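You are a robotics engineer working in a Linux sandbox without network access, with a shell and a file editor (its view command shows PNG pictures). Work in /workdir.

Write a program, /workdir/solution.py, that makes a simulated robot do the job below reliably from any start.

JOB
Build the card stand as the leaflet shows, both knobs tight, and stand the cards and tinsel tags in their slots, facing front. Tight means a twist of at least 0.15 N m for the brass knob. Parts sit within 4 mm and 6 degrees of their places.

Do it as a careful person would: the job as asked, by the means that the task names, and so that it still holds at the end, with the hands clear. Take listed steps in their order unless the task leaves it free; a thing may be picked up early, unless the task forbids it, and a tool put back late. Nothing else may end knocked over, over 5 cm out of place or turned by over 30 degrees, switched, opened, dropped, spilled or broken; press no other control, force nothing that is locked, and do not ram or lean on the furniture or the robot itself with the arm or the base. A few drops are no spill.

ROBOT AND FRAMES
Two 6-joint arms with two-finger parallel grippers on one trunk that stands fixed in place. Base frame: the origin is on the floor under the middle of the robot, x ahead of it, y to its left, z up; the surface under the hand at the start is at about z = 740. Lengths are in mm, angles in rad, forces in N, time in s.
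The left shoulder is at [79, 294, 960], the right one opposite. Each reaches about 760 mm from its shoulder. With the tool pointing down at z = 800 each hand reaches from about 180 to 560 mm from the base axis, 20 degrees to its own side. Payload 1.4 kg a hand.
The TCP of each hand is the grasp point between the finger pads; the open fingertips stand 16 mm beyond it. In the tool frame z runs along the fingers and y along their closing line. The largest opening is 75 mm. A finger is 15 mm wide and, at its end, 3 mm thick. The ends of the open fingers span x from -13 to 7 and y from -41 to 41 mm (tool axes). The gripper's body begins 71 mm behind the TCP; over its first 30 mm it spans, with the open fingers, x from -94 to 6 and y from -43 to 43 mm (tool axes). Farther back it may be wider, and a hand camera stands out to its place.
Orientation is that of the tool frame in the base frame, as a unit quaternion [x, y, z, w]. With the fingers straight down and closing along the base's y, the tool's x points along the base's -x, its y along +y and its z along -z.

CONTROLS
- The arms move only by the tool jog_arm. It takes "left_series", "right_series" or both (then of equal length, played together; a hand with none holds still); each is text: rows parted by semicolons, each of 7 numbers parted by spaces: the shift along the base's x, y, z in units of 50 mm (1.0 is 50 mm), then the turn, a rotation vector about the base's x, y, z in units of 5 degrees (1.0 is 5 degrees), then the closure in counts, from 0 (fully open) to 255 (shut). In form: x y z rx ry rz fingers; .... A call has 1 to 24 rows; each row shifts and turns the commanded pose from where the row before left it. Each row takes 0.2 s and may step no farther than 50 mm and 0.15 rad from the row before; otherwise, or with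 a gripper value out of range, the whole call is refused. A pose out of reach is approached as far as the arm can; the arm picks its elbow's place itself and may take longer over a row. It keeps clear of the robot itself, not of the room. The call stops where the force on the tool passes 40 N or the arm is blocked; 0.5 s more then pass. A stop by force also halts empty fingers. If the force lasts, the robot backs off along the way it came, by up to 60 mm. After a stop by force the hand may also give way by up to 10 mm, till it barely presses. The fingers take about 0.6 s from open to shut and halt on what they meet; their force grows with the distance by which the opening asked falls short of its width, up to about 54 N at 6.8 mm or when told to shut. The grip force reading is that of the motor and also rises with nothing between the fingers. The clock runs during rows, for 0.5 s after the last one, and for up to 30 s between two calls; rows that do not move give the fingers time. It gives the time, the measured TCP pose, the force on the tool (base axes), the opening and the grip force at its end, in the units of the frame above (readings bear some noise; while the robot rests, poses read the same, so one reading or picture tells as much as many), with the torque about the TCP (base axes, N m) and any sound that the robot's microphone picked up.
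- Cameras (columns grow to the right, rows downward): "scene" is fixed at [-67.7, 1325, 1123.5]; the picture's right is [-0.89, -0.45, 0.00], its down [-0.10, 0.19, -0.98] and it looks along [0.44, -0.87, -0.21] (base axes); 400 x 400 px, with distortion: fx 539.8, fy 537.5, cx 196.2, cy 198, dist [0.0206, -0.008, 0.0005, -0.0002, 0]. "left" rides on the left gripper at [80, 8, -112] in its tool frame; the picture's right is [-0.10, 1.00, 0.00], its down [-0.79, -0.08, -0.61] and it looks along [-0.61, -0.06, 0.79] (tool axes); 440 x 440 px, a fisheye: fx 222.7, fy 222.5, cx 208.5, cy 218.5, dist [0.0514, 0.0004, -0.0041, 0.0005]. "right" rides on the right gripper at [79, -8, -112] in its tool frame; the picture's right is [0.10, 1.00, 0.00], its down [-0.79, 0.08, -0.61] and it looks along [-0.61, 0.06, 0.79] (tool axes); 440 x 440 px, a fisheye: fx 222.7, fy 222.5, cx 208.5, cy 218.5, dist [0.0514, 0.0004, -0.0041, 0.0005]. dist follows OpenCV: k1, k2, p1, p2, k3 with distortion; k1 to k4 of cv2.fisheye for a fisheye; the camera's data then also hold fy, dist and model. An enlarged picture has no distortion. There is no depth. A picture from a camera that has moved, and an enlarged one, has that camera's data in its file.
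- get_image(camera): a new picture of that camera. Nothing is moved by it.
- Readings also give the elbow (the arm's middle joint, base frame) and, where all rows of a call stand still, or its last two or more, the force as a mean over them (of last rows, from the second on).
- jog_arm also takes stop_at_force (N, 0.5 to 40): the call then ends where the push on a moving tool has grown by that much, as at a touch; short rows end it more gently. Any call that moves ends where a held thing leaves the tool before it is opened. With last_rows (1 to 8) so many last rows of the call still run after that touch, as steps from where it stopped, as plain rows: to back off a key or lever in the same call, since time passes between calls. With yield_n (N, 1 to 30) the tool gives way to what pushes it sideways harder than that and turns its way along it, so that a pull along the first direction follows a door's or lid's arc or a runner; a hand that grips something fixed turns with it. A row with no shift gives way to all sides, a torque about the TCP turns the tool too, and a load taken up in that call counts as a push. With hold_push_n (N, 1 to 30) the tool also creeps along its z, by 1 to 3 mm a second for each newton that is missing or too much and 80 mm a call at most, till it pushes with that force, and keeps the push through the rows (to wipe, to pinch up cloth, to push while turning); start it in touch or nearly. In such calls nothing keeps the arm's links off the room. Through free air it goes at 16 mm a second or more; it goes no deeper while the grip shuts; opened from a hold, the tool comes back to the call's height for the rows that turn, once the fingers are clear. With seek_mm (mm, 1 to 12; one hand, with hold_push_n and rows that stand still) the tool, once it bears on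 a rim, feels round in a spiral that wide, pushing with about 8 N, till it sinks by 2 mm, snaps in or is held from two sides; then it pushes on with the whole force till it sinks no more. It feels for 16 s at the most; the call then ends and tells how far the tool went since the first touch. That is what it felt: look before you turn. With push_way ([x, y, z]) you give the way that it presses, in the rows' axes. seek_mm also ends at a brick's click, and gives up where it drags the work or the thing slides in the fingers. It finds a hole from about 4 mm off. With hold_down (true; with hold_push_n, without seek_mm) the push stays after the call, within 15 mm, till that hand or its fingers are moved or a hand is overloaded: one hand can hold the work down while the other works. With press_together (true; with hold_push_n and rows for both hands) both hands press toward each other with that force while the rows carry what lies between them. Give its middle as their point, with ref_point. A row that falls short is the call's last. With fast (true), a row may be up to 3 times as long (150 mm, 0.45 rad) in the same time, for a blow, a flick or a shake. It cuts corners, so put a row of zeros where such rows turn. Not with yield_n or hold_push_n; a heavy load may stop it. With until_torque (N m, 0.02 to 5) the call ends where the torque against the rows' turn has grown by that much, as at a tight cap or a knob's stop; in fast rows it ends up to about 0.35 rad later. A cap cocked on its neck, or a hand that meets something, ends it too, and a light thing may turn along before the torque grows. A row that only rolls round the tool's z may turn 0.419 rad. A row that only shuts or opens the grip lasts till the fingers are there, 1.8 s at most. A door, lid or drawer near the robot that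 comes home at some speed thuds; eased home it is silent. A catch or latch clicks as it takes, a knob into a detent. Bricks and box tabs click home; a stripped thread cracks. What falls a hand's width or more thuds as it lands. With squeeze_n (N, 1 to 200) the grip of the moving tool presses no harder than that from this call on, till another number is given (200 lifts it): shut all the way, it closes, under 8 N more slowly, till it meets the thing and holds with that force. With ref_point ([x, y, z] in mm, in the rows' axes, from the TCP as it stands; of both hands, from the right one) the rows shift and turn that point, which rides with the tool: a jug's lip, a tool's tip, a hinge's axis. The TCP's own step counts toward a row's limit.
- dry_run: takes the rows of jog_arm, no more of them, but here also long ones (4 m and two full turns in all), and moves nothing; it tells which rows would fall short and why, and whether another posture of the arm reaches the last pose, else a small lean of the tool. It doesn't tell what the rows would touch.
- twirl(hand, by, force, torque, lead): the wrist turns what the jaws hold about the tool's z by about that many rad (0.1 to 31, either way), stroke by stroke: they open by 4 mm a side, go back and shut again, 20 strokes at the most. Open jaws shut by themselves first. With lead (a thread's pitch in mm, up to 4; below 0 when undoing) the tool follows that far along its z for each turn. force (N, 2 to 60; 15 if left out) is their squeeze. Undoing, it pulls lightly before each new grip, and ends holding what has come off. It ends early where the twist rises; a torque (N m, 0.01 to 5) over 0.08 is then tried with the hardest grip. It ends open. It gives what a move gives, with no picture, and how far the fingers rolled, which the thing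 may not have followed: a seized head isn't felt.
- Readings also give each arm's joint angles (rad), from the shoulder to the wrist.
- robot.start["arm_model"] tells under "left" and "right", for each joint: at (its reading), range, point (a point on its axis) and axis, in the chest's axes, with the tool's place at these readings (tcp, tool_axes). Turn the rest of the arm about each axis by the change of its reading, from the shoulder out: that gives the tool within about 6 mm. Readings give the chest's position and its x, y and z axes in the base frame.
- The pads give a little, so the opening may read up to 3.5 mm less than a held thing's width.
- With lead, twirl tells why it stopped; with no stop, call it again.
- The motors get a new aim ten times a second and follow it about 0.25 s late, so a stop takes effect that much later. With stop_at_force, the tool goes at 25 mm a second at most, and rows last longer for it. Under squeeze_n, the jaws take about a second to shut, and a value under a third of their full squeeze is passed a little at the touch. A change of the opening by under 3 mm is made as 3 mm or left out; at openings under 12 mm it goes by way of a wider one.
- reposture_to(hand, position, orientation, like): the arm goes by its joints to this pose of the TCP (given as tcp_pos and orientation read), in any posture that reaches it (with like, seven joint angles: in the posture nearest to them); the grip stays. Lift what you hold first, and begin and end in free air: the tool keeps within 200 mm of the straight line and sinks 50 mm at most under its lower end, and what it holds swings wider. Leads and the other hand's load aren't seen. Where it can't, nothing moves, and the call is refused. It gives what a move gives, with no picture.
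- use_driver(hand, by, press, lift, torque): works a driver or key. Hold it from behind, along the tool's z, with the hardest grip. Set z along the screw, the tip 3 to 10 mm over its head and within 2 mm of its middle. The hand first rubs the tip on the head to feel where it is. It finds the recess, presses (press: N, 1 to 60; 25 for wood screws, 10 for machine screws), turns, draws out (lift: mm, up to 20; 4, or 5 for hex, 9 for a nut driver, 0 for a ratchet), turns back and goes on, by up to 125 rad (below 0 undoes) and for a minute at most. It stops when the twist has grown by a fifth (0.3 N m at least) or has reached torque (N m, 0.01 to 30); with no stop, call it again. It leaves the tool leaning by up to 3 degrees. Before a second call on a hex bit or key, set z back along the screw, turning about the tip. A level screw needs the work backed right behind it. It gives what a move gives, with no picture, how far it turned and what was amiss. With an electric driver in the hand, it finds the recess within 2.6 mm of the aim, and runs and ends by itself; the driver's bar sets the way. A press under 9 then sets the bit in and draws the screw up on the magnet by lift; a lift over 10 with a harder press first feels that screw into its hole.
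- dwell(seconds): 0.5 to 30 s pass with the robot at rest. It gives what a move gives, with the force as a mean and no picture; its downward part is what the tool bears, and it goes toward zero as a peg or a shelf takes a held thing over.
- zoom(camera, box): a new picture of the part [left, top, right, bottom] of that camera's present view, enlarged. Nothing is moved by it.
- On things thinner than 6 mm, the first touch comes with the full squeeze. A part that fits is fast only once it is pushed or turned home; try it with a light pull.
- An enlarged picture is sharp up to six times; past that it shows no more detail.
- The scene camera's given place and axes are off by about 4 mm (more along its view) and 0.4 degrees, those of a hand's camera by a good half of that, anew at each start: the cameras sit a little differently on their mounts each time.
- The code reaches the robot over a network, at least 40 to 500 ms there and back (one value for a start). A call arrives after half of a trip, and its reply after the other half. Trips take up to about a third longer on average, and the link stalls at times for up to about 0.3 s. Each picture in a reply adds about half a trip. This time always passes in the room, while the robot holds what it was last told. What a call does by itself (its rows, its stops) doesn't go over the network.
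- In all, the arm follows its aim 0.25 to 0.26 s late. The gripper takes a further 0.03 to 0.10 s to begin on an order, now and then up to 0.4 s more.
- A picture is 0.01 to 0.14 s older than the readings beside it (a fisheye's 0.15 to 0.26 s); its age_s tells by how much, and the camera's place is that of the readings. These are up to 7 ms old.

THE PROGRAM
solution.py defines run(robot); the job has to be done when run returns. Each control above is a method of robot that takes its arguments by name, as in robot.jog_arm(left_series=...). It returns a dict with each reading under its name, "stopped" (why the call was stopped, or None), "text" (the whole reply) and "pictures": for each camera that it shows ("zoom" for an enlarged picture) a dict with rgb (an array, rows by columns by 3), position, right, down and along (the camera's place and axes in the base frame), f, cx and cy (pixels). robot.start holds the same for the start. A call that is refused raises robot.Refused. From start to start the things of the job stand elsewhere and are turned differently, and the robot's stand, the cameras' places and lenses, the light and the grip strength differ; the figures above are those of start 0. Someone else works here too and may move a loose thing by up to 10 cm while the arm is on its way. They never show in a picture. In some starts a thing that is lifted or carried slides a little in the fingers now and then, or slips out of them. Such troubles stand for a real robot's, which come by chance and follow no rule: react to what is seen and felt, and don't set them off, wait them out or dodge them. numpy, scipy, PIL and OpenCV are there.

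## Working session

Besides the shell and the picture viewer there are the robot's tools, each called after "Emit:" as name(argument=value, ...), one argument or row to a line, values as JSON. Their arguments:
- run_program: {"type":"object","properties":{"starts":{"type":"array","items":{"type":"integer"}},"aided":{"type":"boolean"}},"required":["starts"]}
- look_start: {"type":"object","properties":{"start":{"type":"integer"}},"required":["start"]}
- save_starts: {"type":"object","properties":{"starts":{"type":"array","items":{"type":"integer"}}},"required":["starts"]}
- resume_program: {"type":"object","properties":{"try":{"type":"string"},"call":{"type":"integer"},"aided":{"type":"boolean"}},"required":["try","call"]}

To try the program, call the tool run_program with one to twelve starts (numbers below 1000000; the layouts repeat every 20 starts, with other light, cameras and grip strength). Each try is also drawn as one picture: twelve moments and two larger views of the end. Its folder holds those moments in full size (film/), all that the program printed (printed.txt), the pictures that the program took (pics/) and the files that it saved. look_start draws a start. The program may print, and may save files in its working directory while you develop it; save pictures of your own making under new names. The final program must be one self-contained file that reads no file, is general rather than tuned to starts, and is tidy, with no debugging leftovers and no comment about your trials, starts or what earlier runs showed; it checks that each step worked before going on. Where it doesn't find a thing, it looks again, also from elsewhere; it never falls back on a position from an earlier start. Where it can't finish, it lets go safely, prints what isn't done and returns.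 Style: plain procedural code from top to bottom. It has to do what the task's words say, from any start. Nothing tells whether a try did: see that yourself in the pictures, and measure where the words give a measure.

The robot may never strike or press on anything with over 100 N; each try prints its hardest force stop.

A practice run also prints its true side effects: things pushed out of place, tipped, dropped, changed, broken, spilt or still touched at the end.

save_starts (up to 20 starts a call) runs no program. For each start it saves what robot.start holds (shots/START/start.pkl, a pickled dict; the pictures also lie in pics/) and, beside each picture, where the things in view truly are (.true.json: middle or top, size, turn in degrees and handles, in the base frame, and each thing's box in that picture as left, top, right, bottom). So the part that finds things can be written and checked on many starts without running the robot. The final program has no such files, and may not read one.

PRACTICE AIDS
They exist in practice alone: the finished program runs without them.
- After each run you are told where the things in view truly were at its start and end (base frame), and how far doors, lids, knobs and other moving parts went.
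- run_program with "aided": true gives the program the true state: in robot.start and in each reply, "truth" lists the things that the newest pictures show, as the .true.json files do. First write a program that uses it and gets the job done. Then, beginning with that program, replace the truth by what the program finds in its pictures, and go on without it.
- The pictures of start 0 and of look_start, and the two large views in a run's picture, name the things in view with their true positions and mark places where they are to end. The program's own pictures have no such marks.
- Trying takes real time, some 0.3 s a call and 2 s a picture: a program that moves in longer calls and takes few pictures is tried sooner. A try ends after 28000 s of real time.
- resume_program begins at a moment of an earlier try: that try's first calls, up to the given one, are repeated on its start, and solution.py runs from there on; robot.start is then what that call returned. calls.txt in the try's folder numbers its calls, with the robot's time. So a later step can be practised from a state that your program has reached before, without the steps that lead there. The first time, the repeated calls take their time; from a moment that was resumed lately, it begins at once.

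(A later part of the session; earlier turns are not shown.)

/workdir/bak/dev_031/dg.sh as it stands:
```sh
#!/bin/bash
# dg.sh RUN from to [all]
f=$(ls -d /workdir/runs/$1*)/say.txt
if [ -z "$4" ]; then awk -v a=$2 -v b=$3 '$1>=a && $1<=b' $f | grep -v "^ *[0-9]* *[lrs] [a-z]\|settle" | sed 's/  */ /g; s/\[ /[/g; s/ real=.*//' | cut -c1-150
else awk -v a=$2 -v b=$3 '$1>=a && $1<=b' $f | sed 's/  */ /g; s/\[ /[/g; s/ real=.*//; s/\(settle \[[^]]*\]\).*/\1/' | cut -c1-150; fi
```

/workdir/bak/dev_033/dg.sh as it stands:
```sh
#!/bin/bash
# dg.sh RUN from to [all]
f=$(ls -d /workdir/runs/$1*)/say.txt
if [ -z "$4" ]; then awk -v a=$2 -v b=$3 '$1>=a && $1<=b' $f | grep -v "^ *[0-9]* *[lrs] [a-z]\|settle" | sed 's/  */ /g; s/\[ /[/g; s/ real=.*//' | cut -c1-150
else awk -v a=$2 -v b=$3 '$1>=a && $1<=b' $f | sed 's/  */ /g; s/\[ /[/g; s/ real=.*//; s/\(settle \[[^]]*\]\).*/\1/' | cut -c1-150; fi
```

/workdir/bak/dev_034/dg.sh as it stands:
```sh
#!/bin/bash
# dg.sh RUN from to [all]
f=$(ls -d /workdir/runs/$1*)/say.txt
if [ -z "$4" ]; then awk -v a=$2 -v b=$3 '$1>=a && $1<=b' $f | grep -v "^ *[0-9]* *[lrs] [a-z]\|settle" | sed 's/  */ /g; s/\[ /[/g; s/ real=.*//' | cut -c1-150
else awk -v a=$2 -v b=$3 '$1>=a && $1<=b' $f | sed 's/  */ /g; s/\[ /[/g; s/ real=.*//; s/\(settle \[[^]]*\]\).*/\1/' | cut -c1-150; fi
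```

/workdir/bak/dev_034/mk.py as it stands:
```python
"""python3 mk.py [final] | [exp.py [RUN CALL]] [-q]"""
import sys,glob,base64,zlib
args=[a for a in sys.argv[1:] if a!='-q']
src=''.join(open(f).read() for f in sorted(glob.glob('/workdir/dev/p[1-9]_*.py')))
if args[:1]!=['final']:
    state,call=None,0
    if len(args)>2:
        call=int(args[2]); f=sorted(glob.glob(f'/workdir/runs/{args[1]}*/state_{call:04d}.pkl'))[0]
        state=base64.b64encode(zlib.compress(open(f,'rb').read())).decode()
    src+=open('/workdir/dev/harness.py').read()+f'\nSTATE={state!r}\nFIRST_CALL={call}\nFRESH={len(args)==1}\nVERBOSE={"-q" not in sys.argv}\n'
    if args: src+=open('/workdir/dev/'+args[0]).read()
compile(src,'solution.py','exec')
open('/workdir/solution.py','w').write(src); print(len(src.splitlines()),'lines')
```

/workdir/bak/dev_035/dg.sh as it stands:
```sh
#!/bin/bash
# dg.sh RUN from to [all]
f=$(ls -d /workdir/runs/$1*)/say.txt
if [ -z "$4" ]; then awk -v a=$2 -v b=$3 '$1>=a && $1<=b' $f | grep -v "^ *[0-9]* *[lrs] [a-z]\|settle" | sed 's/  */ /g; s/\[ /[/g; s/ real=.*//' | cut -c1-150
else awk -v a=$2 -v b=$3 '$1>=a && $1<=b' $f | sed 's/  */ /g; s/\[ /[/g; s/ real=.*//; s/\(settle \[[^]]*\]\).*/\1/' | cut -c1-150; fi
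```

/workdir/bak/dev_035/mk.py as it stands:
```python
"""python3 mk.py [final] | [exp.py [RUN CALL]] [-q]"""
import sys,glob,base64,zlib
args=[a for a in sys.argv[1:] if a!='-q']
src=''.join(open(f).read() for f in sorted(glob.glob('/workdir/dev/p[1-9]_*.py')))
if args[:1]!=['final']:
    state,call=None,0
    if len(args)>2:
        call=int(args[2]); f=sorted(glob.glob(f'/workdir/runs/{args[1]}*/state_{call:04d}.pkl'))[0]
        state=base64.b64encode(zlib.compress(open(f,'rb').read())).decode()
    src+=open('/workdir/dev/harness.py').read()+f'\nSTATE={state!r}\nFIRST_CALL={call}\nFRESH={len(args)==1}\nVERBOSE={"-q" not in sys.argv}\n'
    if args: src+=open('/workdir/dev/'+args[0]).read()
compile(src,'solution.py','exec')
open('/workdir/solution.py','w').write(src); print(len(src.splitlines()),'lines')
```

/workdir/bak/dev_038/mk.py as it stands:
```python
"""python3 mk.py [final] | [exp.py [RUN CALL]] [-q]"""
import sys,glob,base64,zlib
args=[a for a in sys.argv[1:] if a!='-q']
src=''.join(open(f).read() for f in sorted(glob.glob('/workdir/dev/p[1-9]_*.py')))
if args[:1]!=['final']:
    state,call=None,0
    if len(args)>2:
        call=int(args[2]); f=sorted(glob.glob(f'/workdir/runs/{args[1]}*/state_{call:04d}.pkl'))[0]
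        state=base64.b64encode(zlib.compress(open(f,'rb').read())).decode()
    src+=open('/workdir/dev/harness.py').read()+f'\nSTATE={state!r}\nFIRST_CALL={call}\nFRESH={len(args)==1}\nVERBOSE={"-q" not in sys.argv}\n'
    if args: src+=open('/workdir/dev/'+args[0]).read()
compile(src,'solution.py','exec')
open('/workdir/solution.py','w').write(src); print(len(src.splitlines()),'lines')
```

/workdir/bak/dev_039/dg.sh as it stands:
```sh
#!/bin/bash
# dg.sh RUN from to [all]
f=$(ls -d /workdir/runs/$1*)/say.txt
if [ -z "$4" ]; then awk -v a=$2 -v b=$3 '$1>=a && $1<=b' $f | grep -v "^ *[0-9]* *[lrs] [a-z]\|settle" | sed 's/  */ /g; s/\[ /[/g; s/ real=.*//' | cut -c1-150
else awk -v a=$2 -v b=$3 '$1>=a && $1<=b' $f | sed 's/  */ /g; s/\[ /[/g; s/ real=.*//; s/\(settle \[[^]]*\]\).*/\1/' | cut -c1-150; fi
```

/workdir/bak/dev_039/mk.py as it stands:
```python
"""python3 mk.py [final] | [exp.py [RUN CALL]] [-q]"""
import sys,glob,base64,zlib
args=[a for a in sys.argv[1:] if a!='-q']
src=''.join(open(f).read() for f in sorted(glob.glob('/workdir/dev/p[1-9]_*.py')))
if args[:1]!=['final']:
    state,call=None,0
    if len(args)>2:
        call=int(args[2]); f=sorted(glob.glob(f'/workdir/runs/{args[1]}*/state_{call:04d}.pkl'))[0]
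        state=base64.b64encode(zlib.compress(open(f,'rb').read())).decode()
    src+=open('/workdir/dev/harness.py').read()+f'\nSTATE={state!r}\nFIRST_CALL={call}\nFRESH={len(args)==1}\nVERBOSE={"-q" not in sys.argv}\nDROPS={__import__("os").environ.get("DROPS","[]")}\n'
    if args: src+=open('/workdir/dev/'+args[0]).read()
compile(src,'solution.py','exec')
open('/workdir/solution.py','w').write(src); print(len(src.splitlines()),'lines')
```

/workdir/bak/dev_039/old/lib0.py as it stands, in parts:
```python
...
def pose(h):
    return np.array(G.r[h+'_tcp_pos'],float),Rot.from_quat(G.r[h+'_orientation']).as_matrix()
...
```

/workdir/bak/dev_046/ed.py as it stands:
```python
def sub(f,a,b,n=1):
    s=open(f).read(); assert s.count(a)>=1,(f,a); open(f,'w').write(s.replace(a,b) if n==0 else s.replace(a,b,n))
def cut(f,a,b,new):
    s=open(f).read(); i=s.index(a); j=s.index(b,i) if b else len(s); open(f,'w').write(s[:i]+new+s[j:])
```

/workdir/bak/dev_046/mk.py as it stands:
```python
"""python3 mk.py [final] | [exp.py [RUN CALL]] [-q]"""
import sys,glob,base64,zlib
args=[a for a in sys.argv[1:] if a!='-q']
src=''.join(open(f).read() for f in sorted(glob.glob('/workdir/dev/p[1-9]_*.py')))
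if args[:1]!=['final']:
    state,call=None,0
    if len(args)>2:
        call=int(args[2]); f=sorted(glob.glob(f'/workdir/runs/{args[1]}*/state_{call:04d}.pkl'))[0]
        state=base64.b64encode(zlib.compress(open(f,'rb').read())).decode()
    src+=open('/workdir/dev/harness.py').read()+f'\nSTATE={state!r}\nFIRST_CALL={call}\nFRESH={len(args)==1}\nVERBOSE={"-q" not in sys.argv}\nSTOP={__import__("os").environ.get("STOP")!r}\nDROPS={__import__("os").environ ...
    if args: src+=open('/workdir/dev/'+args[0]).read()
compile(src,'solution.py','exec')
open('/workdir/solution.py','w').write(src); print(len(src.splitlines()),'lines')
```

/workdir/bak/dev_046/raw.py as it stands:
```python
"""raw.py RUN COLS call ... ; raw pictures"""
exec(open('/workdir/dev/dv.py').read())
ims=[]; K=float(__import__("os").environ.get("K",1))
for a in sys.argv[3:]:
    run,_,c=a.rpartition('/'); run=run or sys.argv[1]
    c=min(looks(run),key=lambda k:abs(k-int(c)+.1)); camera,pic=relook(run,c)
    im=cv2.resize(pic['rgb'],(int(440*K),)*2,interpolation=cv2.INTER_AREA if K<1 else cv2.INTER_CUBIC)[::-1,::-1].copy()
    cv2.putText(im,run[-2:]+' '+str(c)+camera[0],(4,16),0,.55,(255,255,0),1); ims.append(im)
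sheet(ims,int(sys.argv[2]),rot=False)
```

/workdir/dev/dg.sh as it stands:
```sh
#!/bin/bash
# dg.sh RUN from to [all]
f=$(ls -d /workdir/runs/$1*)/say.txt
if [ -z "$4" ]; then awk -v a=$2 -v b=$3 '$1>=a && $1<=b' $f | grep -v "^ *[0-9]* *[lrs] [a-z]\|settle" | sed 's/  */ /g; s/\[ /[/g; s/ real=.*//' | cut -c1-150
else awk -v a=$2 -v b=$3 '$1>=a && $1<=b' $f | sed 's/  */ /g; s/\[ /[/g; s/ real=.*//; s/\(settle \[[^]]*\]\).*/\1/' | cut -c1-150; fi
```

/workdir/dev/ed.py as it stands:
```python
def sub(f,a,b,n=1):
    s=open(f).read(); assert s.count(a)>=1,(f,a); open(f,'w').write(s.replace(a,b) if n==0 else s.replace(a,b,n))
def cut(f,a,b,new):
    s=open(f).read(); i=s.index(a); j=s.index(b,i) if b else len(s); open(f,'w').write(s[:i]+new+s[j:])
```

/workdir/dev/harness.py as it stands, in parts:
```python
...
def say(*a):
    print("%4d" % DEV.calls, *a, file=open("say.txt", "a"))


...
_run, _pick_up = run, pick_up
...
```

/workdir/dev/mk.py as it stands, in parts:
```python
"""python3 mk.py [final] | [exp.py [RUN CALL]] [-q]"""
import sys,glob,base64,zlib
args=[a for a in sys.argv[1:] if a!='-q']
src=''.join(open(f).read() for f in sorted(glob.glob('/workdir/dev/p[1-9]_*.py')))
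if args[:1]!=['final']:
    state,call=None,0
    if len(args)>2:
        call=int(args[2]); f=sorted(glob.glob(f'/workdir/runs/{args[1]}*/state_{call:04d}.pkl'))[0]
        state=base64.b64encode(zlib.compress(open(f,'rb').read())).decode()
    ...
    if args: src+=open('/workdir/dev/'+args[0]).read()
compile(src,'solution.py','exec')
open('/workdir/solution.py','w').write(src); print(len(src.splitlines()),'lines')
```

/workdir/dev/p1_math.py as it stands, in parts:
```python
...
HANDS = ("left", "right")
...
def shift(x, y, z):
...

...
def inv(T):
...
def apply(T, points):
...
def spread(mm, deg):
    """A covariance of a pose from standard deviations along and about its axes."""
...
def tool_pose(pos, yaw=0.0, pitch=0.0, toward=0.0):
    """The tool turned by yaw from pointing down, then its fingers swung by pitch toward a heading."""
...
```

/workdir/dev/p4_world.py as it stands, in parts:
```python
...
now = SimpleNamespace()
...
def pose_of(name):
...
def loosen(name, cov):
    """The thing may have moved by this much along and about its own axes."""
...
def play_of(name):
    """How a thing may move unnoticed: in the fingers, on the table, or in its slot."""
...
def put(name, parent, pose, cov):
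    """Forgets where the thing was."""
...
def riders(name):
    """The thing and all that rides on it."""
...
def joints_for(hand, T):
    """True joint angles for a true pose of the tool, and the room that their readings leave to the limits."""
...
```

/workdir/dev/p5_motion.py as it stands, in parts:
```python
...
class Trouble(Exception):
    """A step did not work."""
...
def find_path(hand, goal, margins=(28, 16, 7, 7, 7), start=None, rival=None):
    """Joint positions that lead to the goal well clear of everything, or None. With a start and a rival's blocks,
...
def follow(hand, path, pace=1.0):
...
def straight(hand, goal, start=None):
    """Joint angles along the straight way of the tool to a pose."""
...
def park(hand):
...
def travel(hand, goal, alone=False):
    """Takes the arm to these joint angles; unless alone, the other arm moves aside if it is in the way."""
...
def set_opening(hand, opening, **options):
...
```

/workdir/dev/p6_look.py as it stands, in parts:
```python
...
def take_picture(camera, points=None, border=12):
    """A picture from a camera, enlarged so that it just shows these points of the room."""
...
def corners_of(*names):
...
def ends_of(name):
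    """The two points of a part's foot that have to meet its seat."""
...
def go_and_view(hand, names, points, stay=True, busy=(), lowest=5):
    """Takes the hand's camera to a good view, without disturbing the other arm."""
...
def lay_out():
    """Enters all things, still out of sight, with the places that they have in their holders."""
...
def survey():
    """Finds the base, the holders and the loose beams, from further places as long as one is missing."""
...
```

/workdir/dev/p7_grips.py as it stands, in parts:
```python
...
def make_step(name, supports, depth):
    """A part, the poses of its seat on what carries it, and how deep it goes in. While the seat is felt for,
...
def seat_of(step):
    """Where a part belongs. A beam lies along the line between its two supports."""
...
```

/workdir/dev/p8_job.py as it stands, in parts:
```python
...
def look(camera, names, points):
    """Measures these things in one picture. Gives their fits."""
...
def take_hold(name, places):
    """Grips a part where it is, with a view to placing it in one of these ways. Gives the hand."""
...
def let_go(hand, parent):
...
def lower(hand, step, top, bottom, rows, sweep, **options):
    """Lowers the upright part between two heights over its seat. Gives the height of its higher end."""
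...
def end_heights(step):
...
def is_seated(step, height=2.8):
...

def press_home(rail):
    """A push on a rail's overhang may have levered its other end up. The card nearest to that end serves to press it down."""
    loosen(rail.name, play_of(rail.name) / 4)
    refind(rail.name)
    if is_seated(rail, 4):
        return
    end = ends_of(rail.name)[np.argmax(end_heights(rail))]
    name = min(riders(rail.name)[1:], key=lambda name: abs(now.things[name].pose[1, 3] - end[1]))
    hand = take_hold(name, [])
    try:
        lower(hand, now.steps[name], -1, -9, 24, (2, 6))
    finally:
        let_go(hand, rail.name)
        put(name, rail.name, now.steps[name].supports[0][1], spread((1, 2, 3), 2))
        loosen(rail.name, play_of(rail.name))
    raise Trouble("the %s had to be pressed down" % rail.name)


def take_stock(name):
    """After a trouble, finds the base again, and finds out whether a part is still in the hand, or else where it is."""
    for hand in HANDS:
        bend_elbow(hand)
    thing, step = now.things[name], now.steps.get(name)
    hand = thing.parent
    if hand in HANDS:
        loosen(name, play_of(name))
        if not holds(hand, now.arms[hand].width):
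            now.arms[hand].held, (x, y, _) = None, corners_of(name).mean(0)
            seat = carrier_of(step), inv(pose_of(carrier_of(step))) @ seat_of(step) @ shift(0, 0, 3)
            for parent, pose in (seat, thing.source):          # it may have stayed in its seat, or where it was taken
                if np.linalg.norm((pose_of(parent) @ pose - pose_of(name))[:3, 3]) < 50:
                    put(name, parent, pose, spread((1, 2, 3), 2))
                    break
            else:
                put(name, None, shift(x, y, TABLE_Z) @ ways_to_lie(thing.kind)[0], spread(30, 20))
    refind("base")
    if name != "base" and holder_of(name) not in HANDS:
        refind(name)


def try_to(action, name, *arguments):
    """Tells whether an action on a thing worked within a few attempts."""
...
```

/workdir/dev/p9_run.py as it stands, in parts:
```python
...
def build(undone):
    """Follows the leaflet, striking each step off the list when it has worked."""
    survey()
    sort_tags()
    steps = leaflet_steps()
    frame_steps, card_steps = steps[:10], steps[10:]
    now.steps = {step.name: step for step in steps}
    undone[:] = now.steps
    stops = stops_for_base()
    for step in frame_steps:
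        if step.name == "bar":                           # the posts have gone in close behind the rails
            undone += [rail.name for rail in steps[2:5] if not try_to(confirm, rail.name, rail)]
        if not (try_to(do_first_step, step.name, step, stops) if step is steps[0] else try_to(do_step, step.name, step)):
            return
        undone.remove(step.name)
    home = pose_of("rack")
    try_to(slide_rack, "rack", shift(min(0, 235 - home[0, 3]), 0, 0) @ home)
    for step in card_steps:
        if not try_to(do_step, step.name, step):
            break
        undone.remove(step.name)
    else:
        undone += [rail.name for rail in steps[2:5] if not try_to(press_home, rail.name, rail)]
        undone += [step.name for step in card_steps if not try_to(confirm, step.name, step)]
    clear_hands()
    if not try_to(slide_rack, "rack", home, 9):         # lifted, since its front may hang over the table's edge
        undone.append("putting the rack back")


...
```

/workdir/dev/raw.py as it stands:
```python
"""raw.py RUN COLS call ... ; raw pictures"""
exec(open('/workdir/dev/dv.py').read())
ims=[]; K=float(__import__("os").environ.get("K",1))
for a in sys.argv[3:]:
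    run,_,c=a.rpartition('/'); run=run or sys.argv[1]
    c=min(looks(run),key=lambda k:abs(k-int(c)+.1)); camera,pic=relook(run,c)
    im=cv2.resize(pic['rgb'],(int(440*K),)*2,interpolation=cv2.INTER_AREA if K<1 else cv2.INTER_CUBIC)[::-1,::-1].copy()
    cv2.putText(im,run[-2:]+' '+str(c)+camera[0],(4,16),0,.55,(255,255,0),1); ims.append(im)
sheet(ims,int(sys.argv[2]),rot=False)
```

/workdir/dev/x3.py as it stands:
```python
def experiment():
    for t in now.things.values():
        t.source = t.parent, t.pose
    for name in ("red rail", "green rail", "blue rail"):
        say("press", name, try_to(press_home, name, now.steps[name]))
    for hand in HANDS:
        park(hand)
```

```bash
cd /workdir/dev; ./dg.sh 050_start113 954 1020 all | cut -c1-120 | grep -v settle | head -64; K=0.9 python3 raw.py 050_start113 3 956 958 968 985 990 1000
```

```text
 954 refind red rail
 956 r base m0.60 w219.0 c0.50 [1.8 -2.0 0.4 | 0.1 -0.3 -0.7] 
 956 r red rail m0.74 w29.5 c0.63 [-0.9 -1.1 -0.8 | 0.5 0.7 0.5] 
 956 seated? red rail [-2.0 0.1 2.9 | -1.5 4.0 -0.7] [6.1 -0.2]
 958 r red rail m0.46 w58.4 c0.12 [3.3 0.1 -2.2 | -0.5 2.8 -1.4] BAD
 958 r tag 6 m0.89 w28.6 c0.46 [-0.1 -0.1 1.3 | 1.2 6.9 0.3] 
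 958 close_on right tag 6 pad [0. 0. 87.] z [0. 0.7 -0.7]
 962 glide [-1.0 0.6 -0.1 | 0.7 0.3 0.4] [-0.5 0.4] [0.0, -1.7, 6.2]
 965 TROUBLE red rail the red rail had to be pressed down
 965 refind base
 967 r base m0.61 w164.1 c0.40 [-1.0 -0.4 -2.7 | -0.2 0.0 -0.1] 
 970 r base m0.66 w232.6 c0.58 [-1.2 2.1 -0.8 | -0.0 -0.2 0.2] 
 970 refind red rail
 972 r base m0.47 w212.6 c0.55 [1.2 3.8 -1.6 | 0.2 0.2 0.3] 
 972 r base m0.47 w211.8 c0.61 [0.1 0.2 -0.8 | 0.2 0.1 0.0] 
 972 r red rail m0.72 w38.1 c0.56 [-0.0 -3.3 1.3 | 0.4 2.2 0.2] 
 972 refind red rail
 973 r base m0.52 w211.0 c0.66 [-0.8 -0.1 -0.6 | 0.1 0.2 -0.1] 
 973 r base m0.51 w211.0 c0.62 [-0.0 -0.0 -0.5 | 0.1 0.2 -0.0] 
 973 r red rail m0.64 w47.8 c0.53 [-0.2 -1.1 0.4 | -0.1 0.4 0.1] 
 973 seated? red rail [-2.1 -2.9 5.0 | -1.2 7.2 -0.5] [7.5 2.5]
 975 r red rail m0.76 w58.5 c0.28 [-0.0 -0.5 -0.9 | -0.0 3.1 -0.1] 
 975 r tag 6 m0.96 w10.6 c0.48 [0.3 -0.1 -0.5 | 0.2 0.7 -0.2] 
 975 close_on right tag 6 pad [0. -27. 78.] z [0. 0.9 -0.5]
 980 glide [0.1 1.2 -3.0 | 0.5 0.2 0.0] [-3.3 -2.7] [1.7, -2.0, 6.0]
 983 TROUBLE red rail the red rail had to be pressed down
 983 refind base
 985 r base m0.67 w172.5 c0.47 [3.2 -5.7 0.2 | -0.4 -0.3 -0.6] 
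 985 refind red rail
 986 r base m0.50 w190.6 c0.64 [-2.4 5.9 -1.1 | 0.2 0.5 0.4] 
 986 r base m0.51 w192.1 c0.64 [-0.1 0.3 -0.5 | 0.2 0.2 0.0] 
 986 r red rail m0.59 w42.7 c0.50 [1.1 -1.8 -2.2 | 0.9 -0.7 0.7] 
 988 r base m0.62 w237.5 c0.65 [-1.1 -3.9 -0.4 | -0.1 -0.1 -0.3] 
 988 r red rail m0.59 w22.8 c0.61 [-0.3 2.9 -0.3 | 0.1 -0.1 0.2] 
 988 refind red rail
 989 r base m0.68 w238.5 c0.72 [0.6 -1.4 -0.8 | -0.0 -0.0 0.1] 
 989 r red rail m0.86 w34.2 c0.59 [0.8 1.8 -0.5 | 0.2 -11.7 0.4] 
 989 seated? red rail [-1.9 -0.6 1.0 | 0.2 -0.8 0.6] [0.5 1.4]
 989 press red rail True
 989 refind green rail
 991 r base m0.58 w314.8 c0.53 [1.7 -0.8 0.3 | 0.1 -0.1 -0.4] 
 991 r base m0.58 w314.7 c0.53 [0.1 -0.0 0.1 | 0.1 -0.0 -0.0] 
 991 r green rail m0.35 w25.2 c0.05 [-0.6 0.7 -1.0 | -0.5 -0.2 -0.1] BAD
 993 r base m0.59 w286.7 c0.64 [-1.3 1.0 0.1 | 0.1 -0.2 0.5] 
 993 r base m0.59 w287.2 c0.67 [-0.1 0.1 0.0 | 0.1 -0.1 0.1] 
 993 r green rail m0.42 w21.3 c0.04 [0.3 0.4 0.2 | 0.4 0.1 -0.5] BAD
 996 l base m0.57 w282.1 c0.52 [3.0 -5.1 -1.8 | -0.3 -0.4 -0.3] 
 996 l base m0.57 w281.8 c0.56 [0.1 -0.2 -0.6 | -0.0 -0.2 -0.0] 
 996 l green rail m0.34 w15.9 c0.03 [-0.2 0.6 0.5 | 0.8 0.1 -0.2] BAD
 998 l base m0.54 w275.5 c0.51 [-1.4 4.6 -1.5 | 0.3 0.1 0.3] 
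 998 l base m0.54 w275.3 c0.55 [-0.2 0.3 -0.5 | 0.1 0.0 0.1] 
 998 l green rail m0.36 w 8.6 c0.03 [-0.4 0.0 -0.7 | 0.1 -0.4 -0.0] BAD
 998 TROUBLE green rail cannot find the green rail
 998 refind base
1000 r base m0.70 w119.4 c0.41 [-1.7 1.2 0.6 | 0.2 -0.3 0.5] 
1000 refind green rail
1001 r base m0.50 w170.9 c0.53 [1.7 -1.1 1.0 | 0.1 -0.2 -0.7] 
1001 r base m0.50 w170.3 c0.53 [0.1 -0.1 0.6 | 0.0 -0.1 -0.1] 
1001 r green rail m0.98 w11.8 c0.23 [-0.8 -0.7 -1.7 | -0.4 2.4 -0.3] 
1001 refind green rail
1003 r base m0.49 w206.1 c0.41 [-1.1 -0.5 1.1 | 0.0 -0.2 0.3] 
1003 r base m0.49 w206.9 c0.37 [-0.1 0.1 0.5 | -0.0 -0.2 0.0] 
1003 r green rail m0.84 w37.5 c0.18 [-0.9 0.7 0.1 | 0.0 1.0 -0.0] BAD
1006 r base m0.50 w267.8 c0.70 [3.2 -0.7 -0.0 | -0.0 -0.2 -0.3] 
```

View /workdir/pics/a.png

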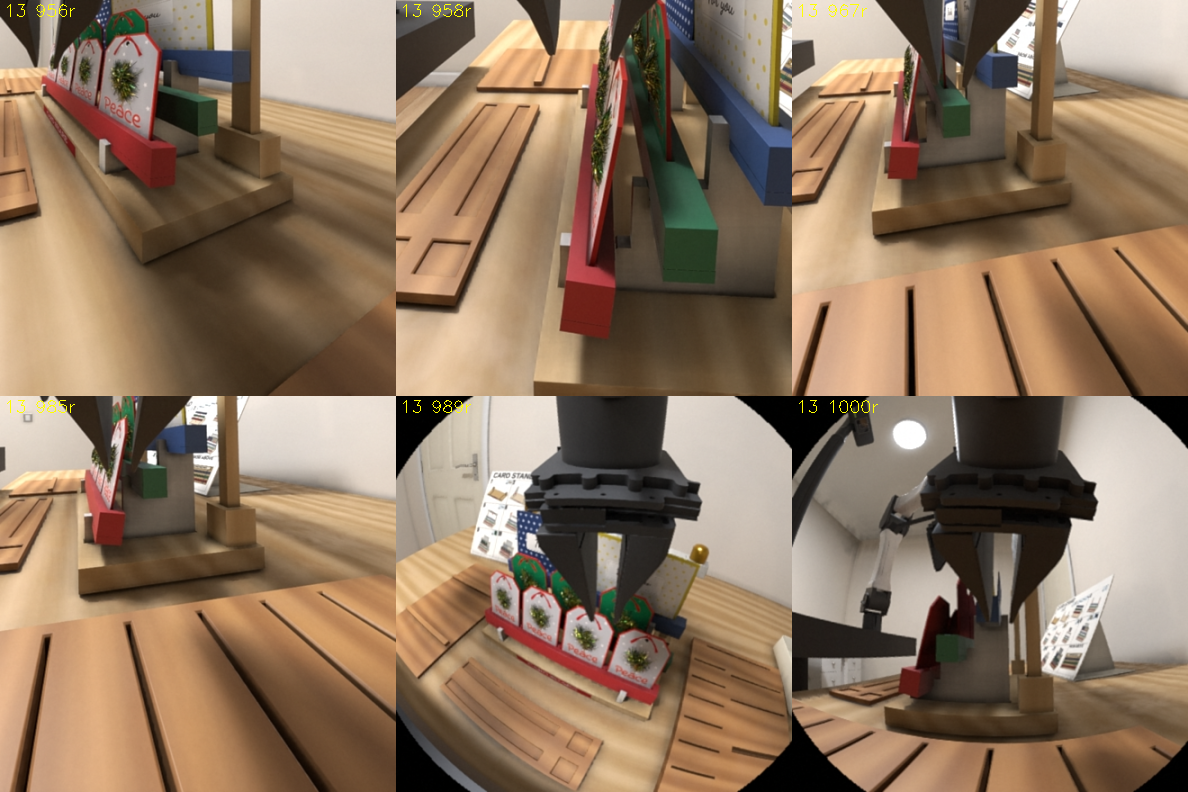

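```bash
cd /workdir/dev; python3 - <<'E'
exec(open('ed.py').read())
f='p8_job.py'
cut(f,'def press_home(rail):','def take_stock(name):','''def press_home(rail):
    """A push on a rail's overhang may have levered its other end up. The card nearest to that end serves to press it down."""
    for hand in HANDS:
        loosen(rail.name, play_of(rail.name) / 4)
        go_and_view(hand, [rail.name, "side 0", "side 1"], corners_of(rail.name), False)
        look(hand, ["side 0", "side 1", rail.name], corners_of(rail.name))
    if is_seated(rail, 4):
        return
    end = ends_of(rail.name)[np.argmax(end_heights(rail))]
    name = min(riders(rail.name)[1:], key=lambda name: abs(now.things[name].pose[1, 3] - end[1]))
    hand, slot = take_hold(name, []), now.steps[name].supports[0][1]
    handle = make_step(name, [("base", inv(pose_of("base")) @ seat_of(rail) @ slot)], 0)
    try:
        lower(hand, handle, end_heights(handle).max(), -6, 24, (6, 6))
    finally:
        let_go(hand, rail.name)
        put(rail.name, "base", inv(pose_of("base")) @ seat_of(rail), play_of(rail.name))
        put(name, rail.name, slot, play_of(name))
    raise Trouble("the %s had to be pressed down" % rail.name)


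''')
sub('p9_run.py','try_to(press_home, rail.name, rail)','try_to(press_home, "base", rail)')
sub('x3.py','try_to(press_home, name,','try_to(press_home, "base",')
sub('x3.py','''    for hand in HANDS:
        park''','''    for step in list(now.steps.values())[10:]:
        try_to(confirm, step.name, step)
    for hand in HANDS:
        park''')
E
python3 mk.py x3.py 046_start113 954
```

```text
2571 lines
```

Emit:
resume_program(
  try="046_start113",
  call=954,
)

```text
start 113: the program ran to its end; ended at 2199 s after 79 calls; force stops 0; side effects: none; picture: runs/051_start113/film.png
truly, at the start (base frame, mm): stand base middle [428.0, 97.0, 768.0], turned -92.0 degrees; stepped side middle [250.0, -283.0, 804.0], turned -93.0 degrees; stepped side middle [330.0, -287.0, 804.0], turned -93.0 degrees; red rail middle [370.0, 388.0, 770.0], turned 0.0 degrees; green rail middle [387.0, 560.0, 759.0], turned -20.0 degrees; blue rail middle [369.0, 336.0, 770.0], turned 0.0 degrees; post middle [231.0, 151.0, 753.0], turned 86.0 degrees; post middle [274.0, 148.0, 753.0], turned 86.0 degrees; top bar middle [370.0, 440.0, 767.0], turned 0.0 degrees; tinsel tag middle [277.0, -161.0, 795.0], turned -93.0 degrees; tinsel tag middle [320.0, -164.0, 795.0], turned -93.0 degrees; tinsel tag middle [406.0, -168.0, 795.0], turned -93.0 degrees; tinsel tag middle [492.0, -173.0, 795.0], turned -93.0 degrees; tinsel tag middle [234.0, -159.0, 795.0], turned -93.0 degrees; tinsel tag middle [363.0, -166.0, 795.0], turned -93.0 degrees; tinsel tag middle [449.0, -171.0, 795.0], turned -93.0 degrees
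truly, at the end (base frame, mm): stand base middle [428.0, 97.0, 768.0], turned -92.0 degrees; stepped side middle [415.0, 215.0, 806.0], turned -2.0 degrees; stepped side middle [405.0, -20.0, 806.0], turned -2.0 degrees; red rail middle [370.0, 99.0, 787.0], turned -92.0 degrees; green rail middle [410.0, 97.0, 825.0], turned -92.0 degrees; blue rail middle [450.0, 95.0, 863.0], turned -92.0 degrees; post middle [501.0, 242.0, 865.0], turned 176.0 degrees; post middle [488.0, -54.0, 865.0], turned -4.0 degrees; top bar middle [494.0, 93.0, 946.0], turned -93.0 degrees; tinsel tag middle [369.0, 219.0, 835.0], turned -92.0 degrees; tinsel tag middle [365.0, 140.0, 835.0], turned -92.0 degrees; tinsel tag middle [362.0, 60.0, 835.0], turned -92.0 degrees; tinsel tag middle [361.0, -19.0, 835.0], turned -92.0 degrees; tinsel tag middle [407.0, 176.0, 873.0], turned -92.0 degrees; tinsel tag middle [404.0, 98.0, 873.0], turned -92.0 degrees; tinsel tag middle [401.0, 19.0, 873.0], turned -92.0 degrees
base: the red rail had to be pressed down
base: the red rail had to be pressed down
base: the red rail had to be pressed down
```

```bash
cd /workdir/dev; ./dg.sh 051_start113 954 1100 all | cut -c1-110 | grep "rail\|glide\|seated\|TROUBLE" | head -50
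```

```text
 956 l red rail m0.83 w33.1 c0.57 [-0.3 -1.6 0.9 | 0.6 1.0 0.3] 
 958 r red rail m0.70 w37.6 c0.54 [0.8 -0.3 -0.5 | -0.0 1.5 -0.5] 
 958 seated? red rail [-1.8 -0.6 4.0 | -1.4 5.8 -1.0] [7. 1.]
 960 r red rail m0.77 w131.2 c0.31 [-5.3 -0.1 -1.4 | -0.2 5.7 0.6] 
 965 glide [-2.4 1.9 6.1 | 0.6 0.7 -0.6] [5.8 6.4] [0.9, -2.9, 8.8]
 968 TROUBLE base the red rail had to be pressed down
 972 l red rail m0.71 w36.3 c0.55 [-1.7 -0.1 4.1 | -1.4 7.3 -0.4] 
 974 r red rail m0.63 w63.5 c0.63 [-0.8 1.0 0.3 | 0.2 -4.0 0.0] 
 974 seated? red rail [-1.7 0.3 4.1 | -1.2 3.2 -0.4] [6.6 1.6]
 976 r red rail m0.75 w79.1 c0.25 [-1.1 1.0 -0.0 | 0.2 7.7 -0.4] 
 981 glide [-1.2 3.0 6.3 | 1.1 0.9 -0.2] [5.6 6.9] [-0.7, -3.9, 9.1]
 984 TROUBLE base the red rail had to be pressed down
 991 l red rail m0.69 w23.2 c0.75 [-0.6 -0.7 2.5 | -1.3 3.7 -0.4] 
 993 r red rail m0.80 w33.8 c0.50 [-1.1 2.4 0.9 | 0.1 4.9 0.1] 
 993 seated? red rail [-1.4 1.3 3.5 | -1.1 7.5 -0.4] [5.9 1.1]
 995 r red rail m0.81 w52.4 c0.25 [-0.7 4.6 4.2 | 1.7 3.8 -0.4] 
1000 glide [-0.6 3.7 0.4 | 1.0 -0.4 0.7] [-0.2 1. ] [-1.0, 0.5, 2.5]
1003 TROUBLE base the red rail had to be pressed down
1007 l red rail m0.87 w39.8 c0.67 [0.8 -0.9 -0.8 | -0.0 -0.6 0.1] 
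1009 r red rail m0.88 w31.7 c0.58 [-0.5 1.1 -0.2 | -0.1 0.1 -0.0] 
1009 seated? red rail [0.2 0.4 -0.8 | -0.1 -0.5 0.1] [-0.7 -1. ]
1009 press red rail True
1011 l green rail m0.85 w22.5 c0.19 [-0.0 -0.9 -2.6 | 0.1 2.0 -0.4] BAD
1013 r green rail m0.53 w49.3 c0.50 [-0.6 0.3 -2.1 | -0.2 2.4 -0.3] 
1013 seated? green rail [0.2 0.1 -0.3 | 0.0 -0.2 0.1] [-0.4 -0.2]
1013 press green rail True
1015 l blue rail m0.91 w20.2 c0.76 [0.1 -0.2 -0.6 | 0.1 0.1 -0.1] 
1017 r blue rail m0.55 w58.3 c0.10 [-0.1 -0.0 0.5 | -0.1 2.6 -0.2] BAD
1017 seated? blue rail [0.3 -0.5 -0.5 | 0.2 -1.2 -0.0] [-0.8 -0.2]
1017 press blue rail True
1019 seated? winter card [-0.5 -0.1 -0.0 | 0.2 -2.2 0.3] [-0.3 0.3]
1021 seated? navy card [0.2 0.3 0.2 | -0.3 0.8 0.6] [0.6 -0.1]
1023 seated? yellow card [0.2 -1.3 0.1 | -0.2 -0.1 -0.0] [0.3 -0.1]
1024 seated? tag 0 [-0.1 -0.2 0.2 | -0.2 -1.0 0.5] [0.3 0.1]
1025 seated? tag 3 [0.2 0.4 0.3 | -0.1 -0.9 0.3] [0.3 0.2]
1026 seated? tag 5 [0.2 0.1 0.2 | -0.3 -0.1 -0.3] [0.4 -0. ]
1027 seated? tag 1 [0.0 0.1 0.2 | -0.3 -2.0 0.2] [0.3 0. ]
1028 seated? tag 2 [0.3 -0.4 0.1 | -0.1 -1.9 0.1] [0.2 0. ]
1029 seated? tag 4 [-0.2 -0.7 0.2 | 0.3 -1.8 -0.4] [-0. 0.4]
1031 seated? tag 6 [-0.6 -0.3 1.4 | -0.0 -0.1 0.3] [1.4 1.3]
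```

```bash
cd /workdir/dev; cp -r . ../bak/dev_051 2>/dev/null; rm -rf ../runs/047* ../runs/048* ../runs/049* ../runs/050* ../runs/038_start9[6-9] ../runs/038_start10*; cat > x4.py <<'E'
def experiment():
    rng = np.random.default_rng(int(abs(sum(now.reply["left_tcp_pos"])) * 10))
    lay_out()
    survey()
    home = pose_of("rack")
    try_to(slide_rack, "rack", shift(min(0, 235 - home[0, 3]), 0, 0) @ home)
    for name in [("winter card", "navy card", "yellow card")[rng.integers(3)], "tag %d" % rng.integers(2), "tag %d" % (3 + rng.integers(3))]:
        try:
            hand = _pick_up(name, [])
            way = rng.uniform((-10, -10, 0), (35, 60, 80))
            path = find_path(hand, joints_for(hand, shift(*way) @ pose_of(hand))[0])
            if path is not None:
                follow(hand, path[1:])
            set_opening(hand, 10)
            now.arms[hand].held = None
            put(name, None, shift(3000, 0, 0), spread(1, 1))
            say("DROPPED", name, way)
            follow(hand, straight(hand, shift(0, 0, 40) @ pose_of(hand)))
            park("left")
            travel("right", joints_for("right", tool_pose(apply(pose_of("rack"), (90, -60, 250)), 20, 20, 20))[0])
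            take_picture("right")
        except Trouble as t:
            print(name, t)
E
python3 mk.py x4.py
```

```text
2585 lines
```

Emit:
run_program(
  starts=[5,9,13,18],
)

```text
start 5: the program ran to its end; ended at 90 s after 41 calls; force stops 0; side effects: share tag4 is still touched; picture: runs/052_start5/film.png
truly, at the start (base frame, mm): stand base middle [424.0, 97.0, 768.0], turned -89.0 degrees; stepped side middle [232.0, -286.0, 804.0], turned -91.0 degrees; stepped side middle [312.0, -288.0, 804.0], turned -91.0 degrees; red rail middle [364.0, 405.0, 770.0], turned 2.0 degrees; green rail middle [360.0, 509.0, 770.0], turned 2.0 degrees; blue rail middle [366.0, 353.0, 770.0], turned 2.0 degrees; post middle [233.0, 131.0, 753.0], turned 84.0 degrees; post middle [277.0, 126.0, 753.0], turned 84.0 degrees; top bar middle [362.0, 457.0, 767.0], turned 2.0 degrees; tinsel tag middle [254.0, -164.0, 795.0], turned -91.0 degrees; tinsel tag middle [297.0, -164.0, 795.0], turned -91.0 degrees; tinsel tag middle [383.0, -166.0, 795.0], turned -91.0 degrees; tinsel tag middle [469.0, -167.0, 795.0], turned -91.0 degrees; tinsel tag middle [211.0, -163.0, 795.0], turned -91.0 degrees; tinsel tag middle [340.0, -165.0, 795.0], turned -91.0 degrees; tinsel tag middle [426.0, -166.0, 795.0], turned -91.0 degrees
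truly, at the end (base frame, mm): stand base middle [424.0, 97.0, 768.0], turned -89.0 degrees; stepped side middle [221.0, -284.0, 804.0], turned -90.0 degrees; stepped side middle [301.0, -285.0, 804.0], turned -90.0 degrees; red rail middle [364.0, 405.0, 770.0], turned 2.0 degrees; green rail middle [360.0, 509.0, 770.0], turned 2.0 degrees; blue rail middle [366.0, 353.0, 770.0], turned 2.0 degrees; post middle [233.0, 131.0, 753.0], turned 84.0 degrees; post middle [277.0, 126.0, 753.0], turned 84.0 degrees; top bar middle [362.0, 457.0, 767.0], turned 2.0 degrees; tinsel tag middle [241.0, -159.0, 795.0], turned -90.0 degrees; tinsel tag middle [284.0, -160.0, 795.0], turned -90.0 degrees; tinsel tag middle [373.0, -144.0, 781.0], turned -90.0 degrees; tinsel tag middle [456.0, -163.0, 795.0], turned -90.0 degrees; tinsel tag middle [186.0, -161.0, 799.0], turned -90.0 degrees; tinsel tag middle [327.0, -161.0, 795.0], turned -90.0 degrees; tinsel tag middle [418.0, -163.0, 796.0], turned -90.0 degrees
tag 0 the tag 0 does not come free

start 9: the program ran to its end; ended at 85 s after 45 calls; force stops 0; side effects: none; picture: runs/052_start9/film.png
truly, at the start (base frame, mm): stand base middle [436.0, 119.0, 768.0], turned -86.0 degrees; stepped side middle [243.0, -280.0, 804.0], turned -90.0 degrees; stepped side middle [323.0, -280.0, 804.0], turned -90.0 degrees; red rail middle [378.0, 399.0, 770.0], turned 0.0 degrees; green rail middle [393.0, 564.0, 753.0], turned 1.0 degrees; blue rail middle [378.0, 347.0, 770.0], turned 0.0 degrees; post middle [209.0, 163.0, 753.0], turned 88.0 degrees; post middle [253.0, 161.0, 753.0], turned 88.0 degrees; top bar middle [378.0, 451.0, 767.0], turned 0.0 degrees; tinsel tag middle [264.0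, -157.0, 795.0], turned -90.0 degrees; tinsel tag middle [306.0, -157.0, 795.0], turned -90.0 degrees; tinsel tag middle [392.0, -157.0, 795.0], turned -90.0 degrees; tinsel tag middle [478.0, -157.0, 795.0], turned -90.0 degrees; tinsel tag middle [220.0, -157.0, 795.0], turned -90.0 degrees; tinsel tag middle [350.0, -157.0, 795.0], turned -90.0 degrees; tinsel tag middle [435.0, -157.0, 795.0], turned -90.0 degrees
truly, at the end (base frame, mm): stand base middle [436.0, 119.0, 768.0], turned -86.0 degrees; stepped side middle [243.0, -280.0, 804.0], turned -90.0 degrees; stepped side middle [323.0, -280.0, 804.0], turned -90.0 degrees; red rail middle [378.0, 399.0, 770.0], turned 0.0 degrees; green rail middle [393.0, 564.0, 753.0], turned 1.0 degrees; blue rail middle [378.0, 347.0, 770.0], turned 0.0 degrees; post middle [209.0, 163.0, 753.0], turned 89.0 degrees; post middle [253.0, 161.0, 753.0], turned 89.0 degrees; top bar middle [378.0, 451.0, 767.0], turned 0.0 degrees; tinsel tag middle [263.0, -157.0, 795.0], turned -90.0 degrees; tinsel tag middle [306.0, -157.0, 795.0], turned -90.0 degrees; tinsel tag middle [396.0, -157.0, 796.0], turned -90.0 degrees; tinsel tag middle [478.0, -157.0, 795.0], turned -90.0 degrees; tinsel tag middle [232.0, -37.0, 745.0], turned 172.0 degrees; tinsel tag middle [352.0, -117.0, 782.0], turned -90.0 degrees; tinsel tag middle [435.0, -157.0, 795.0], turned -90.0 degrees
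rack: no free way for the right arm

start 13: the program ran to its end; ended at 60 s after 34 calls; force stops 0; side effects: none; picture: runs/052_start13/film.png
truly, at the start (base frame, mm): stand base middle [428.0, 97.0, 768.0], turned -92.0 degrees; stepped side middle [250.0, -283.0, 804.0], turned -93.0 degrees; stepped side middle [330.0, -287.0, 804.0], turned -93.0 degrees; red rail middle [370.0, 388.0, 770.0], turned -1.0 degrees; green rail middle [387.0, 560.0, 759.0], turned -20.0 degrees; blue rail middle [369.0, 336.0, 770.0], turned -1.0 degrees; post middle [231.0, 151.0, 753.0], turned 86.0 degrees; post middle [275.0, 148.0, 753.0], turned 86.0 degrees; top bar middle [370.0, 440.0, 767.0], turned -1.0 degrees; tinsel tag middle [277.0, -161.0, 795.0], turned -93.0 degrees; tinsel tag middle [320.0, -164.0, 795.0], turned -93.0 degrees; tinsel tag middle [406.0, -168.0, 795.0], turned -93.0 degrees; tinsel tag middle [492.0, -173.0, 795.0], turned -93.0 degrees; tinsel tag middle [234.0, -159.0, 795.0], turned -93.0 degrees; tinsel tag middle [363.0, -166.0, 795.0], turned -93.0 degrees; tinsel tag middle [449.0, -171.0, 795.0], turned -93.0 degrees
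truly, at the end (base frame, mm): stand base middle [428.0, 97.0, 768.0], turned -92.0 degrees; stepped side middle [250.0, -283.0, 804.0], turned -93.0 degrees; stepped side middle [330.0, -287.0, 804.0], turned -93.0 degrees; red rail middle [370.0, 388.0, 770.0], turned -1.0 degrees; green rail middle [387.0, 560.0, 759.0], turned -20.0 degrees; blue rail middle [369.0, 336.0, 770.0], turned -1.0 degrees; post middle [231.0, 151.0, 753.0], turned 103.0 degrees; post middle [275.0, 148.0, 753.0], turned 103.0 degrees; top bar middle [370.0, 440.0, 767.0], turned -1.0 degrees; tinsel tag middle [279.0, -27.0, 755.0], turned 159.0 degrees; tinsel tag middle [320.0, -164.0, 795.0], turned -93.0 degrees; tinsel tag middle [406.0, -168.0, 795.0], turned -93.0 degrees; tinsel tag middle [492.0, -173.0, 795.0], turned -93.0 degrees; tinsel tag middle [234.0, -159.0, 795.0], turned -93.0 degrees; tinsel tag middle [363.0, -166.0, 795.0], turned -93.0 degrees; tinsel tag middle [448.0, -171.0, 795.0], turned -93.0 degrees
tag 5 the tag 5 is not where it was

start 18: the program ran to its end; ended at 78 s after 42 calls; force stops 0; side effects: none; picture: runs/052_start18/film.png
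truly, at the start (base frame, mm): stand base middle [437.0, 104.0, 768.0], turned -88.0 degrees; stepped side middle [238.0, -275.0, 804.0], turned -94.0 degrees; stepped side middle [318.0, -279.0, 804.0], turned -94.0 degrees; red rail middle [375.0, 400.0, 770.0], turned 3.0 degrees; green rail middle [369.0, 503.0, 770.0], turned 3.0 degrees; blue rail middle [377.0, 348.0, 770.0], turned 3.0 degrees; post middle [222.0, 133.0, 753.0], turned 90.0 degrees; post middle [266.0, 133.0, 753.0], turned 90.0 degrees; top bar middle [372.0, 451.0, 767.0], turned 3.0 degrees; tinsel tag middle [267.0, -153.0, 795.0], turned -94.0 degrees; tinsel tag middle [310.0, -156.0, 795.0], turned -94.0 degrees; tinsel tag middle [396.0, -162.0, 795.0], turned -94.0 degrees; tinsel tag middle [482.0, -168.0, 795.0], turned -94.0 degrees; tinsel tag middle [224.0, -150.0, 795.0], turned -94.0 degrees; tinsel tag middle [353.0, -159.0, 795.0], turned -94.0 degrees; tinsel tag middle [439.0, -165.0, 795.0], turned -94.0 degrees
truly, at the end (base frame, mm): stand base middle [437.0, 104.0, 768.0], turned -88.0 degrees; stepped side middle [238.0, -275.0, 804.0], turned -94.0 degrees; stepped side middle [318.0, -279.0, 804.0], turned -94.0 degrees; red rail middle [375.0, 400.0, 770.0], turned 3.0 degrees; green rail middle [369.0, 503.0, 770.0], turned 3.0 degrees; blue rail middle [377.0, 348.0, 770.0], turned 3.0 degrees; post middle [222.0, 133.0, 753.0], turned 90.0 degrees; post middle [266.0, 133.0, 753.0], turned 90.0 degrees; top bar middle [372.0, 451.0, 767.0], turned 3.0 degrees; tinsel tag middle [266.0, -151.0, 802.0], turned -93.0 degrees; tinsel tag middle [310.0, -156.0, 795.0], turned -94.0 degrees; tinsel tag middle [395.0, -161.0, 795.0], turned -94.0 degrees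; tinsel tag middle [486.0, -168.0, 796.0], turned -94.0 degrees; tinsel tag middle [224.0, -150.0, 795.0], turned -94.0 degrees; tinsel tag middle [353.0, -159.0, 795.0], turned -94.0 degrees; tinsel tag middle [433.0, -166.0, 791.0], turned -94.0 degrees
```

```bash
cd /workdir/dev; grep -h "DROPPED" ../runs/052*/say.txt | cut -c1-50; K=1.35 python3 raw.py 052_start5 2 999 052_start9/999 052_start13/999 052_start18/999; grep -h -B12 "TROUBLE" ../runs/052_start9/say.txt | cut -c1-120 | tail -8
```

```text
  17 DROPPED navy card [33.6 41.8 32.5]
  29 DROPPED tag 1 [ 4.2 49.1  3.5]
  16 DROPPED yellow card [-4.4 39.6 59.9]
  28 DROPPED tag 1 [-4.5  0.5 25.4]
  39 DROPPED tag 5 [12.7 -6.5 77. ]
  16 DROPPED navy card [24.4 -0.2 26.2]
  38 DROPPED tag 4 [15.4 11.9 10.9]
  20 DROPPED yellow card [ 8.6 22.1 67.6]
  31 DROPPED tag 0 [30.5 47.6 56.2]
  42 DROPPED tag 3 [19.2 15.6 21. ]
   4    l base        m0.95 w29.6 c0.93 [ -4.6  15.7  -8.5 |  1.1  -0.9   0.1] 
   6    r base        m0.96 w45.5 c0.86 [ 36.2  -2.0   1.9 |  2.6   3.3  -4.5] 
   8    r base        m0.91 w60.8 c0.85 [  2.4  -0.9   1.5 |  0.1   0.1   0.2] 
   8    r rack        m0.87 w196.2 c0.74 [ -1.1  -2.7  -0.5 | -0.1  -0.1  -0.1] 
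   8   slide rack [array([ 235. , -277.8])]
   9 TROUBLE rack no free way for the right arm
```

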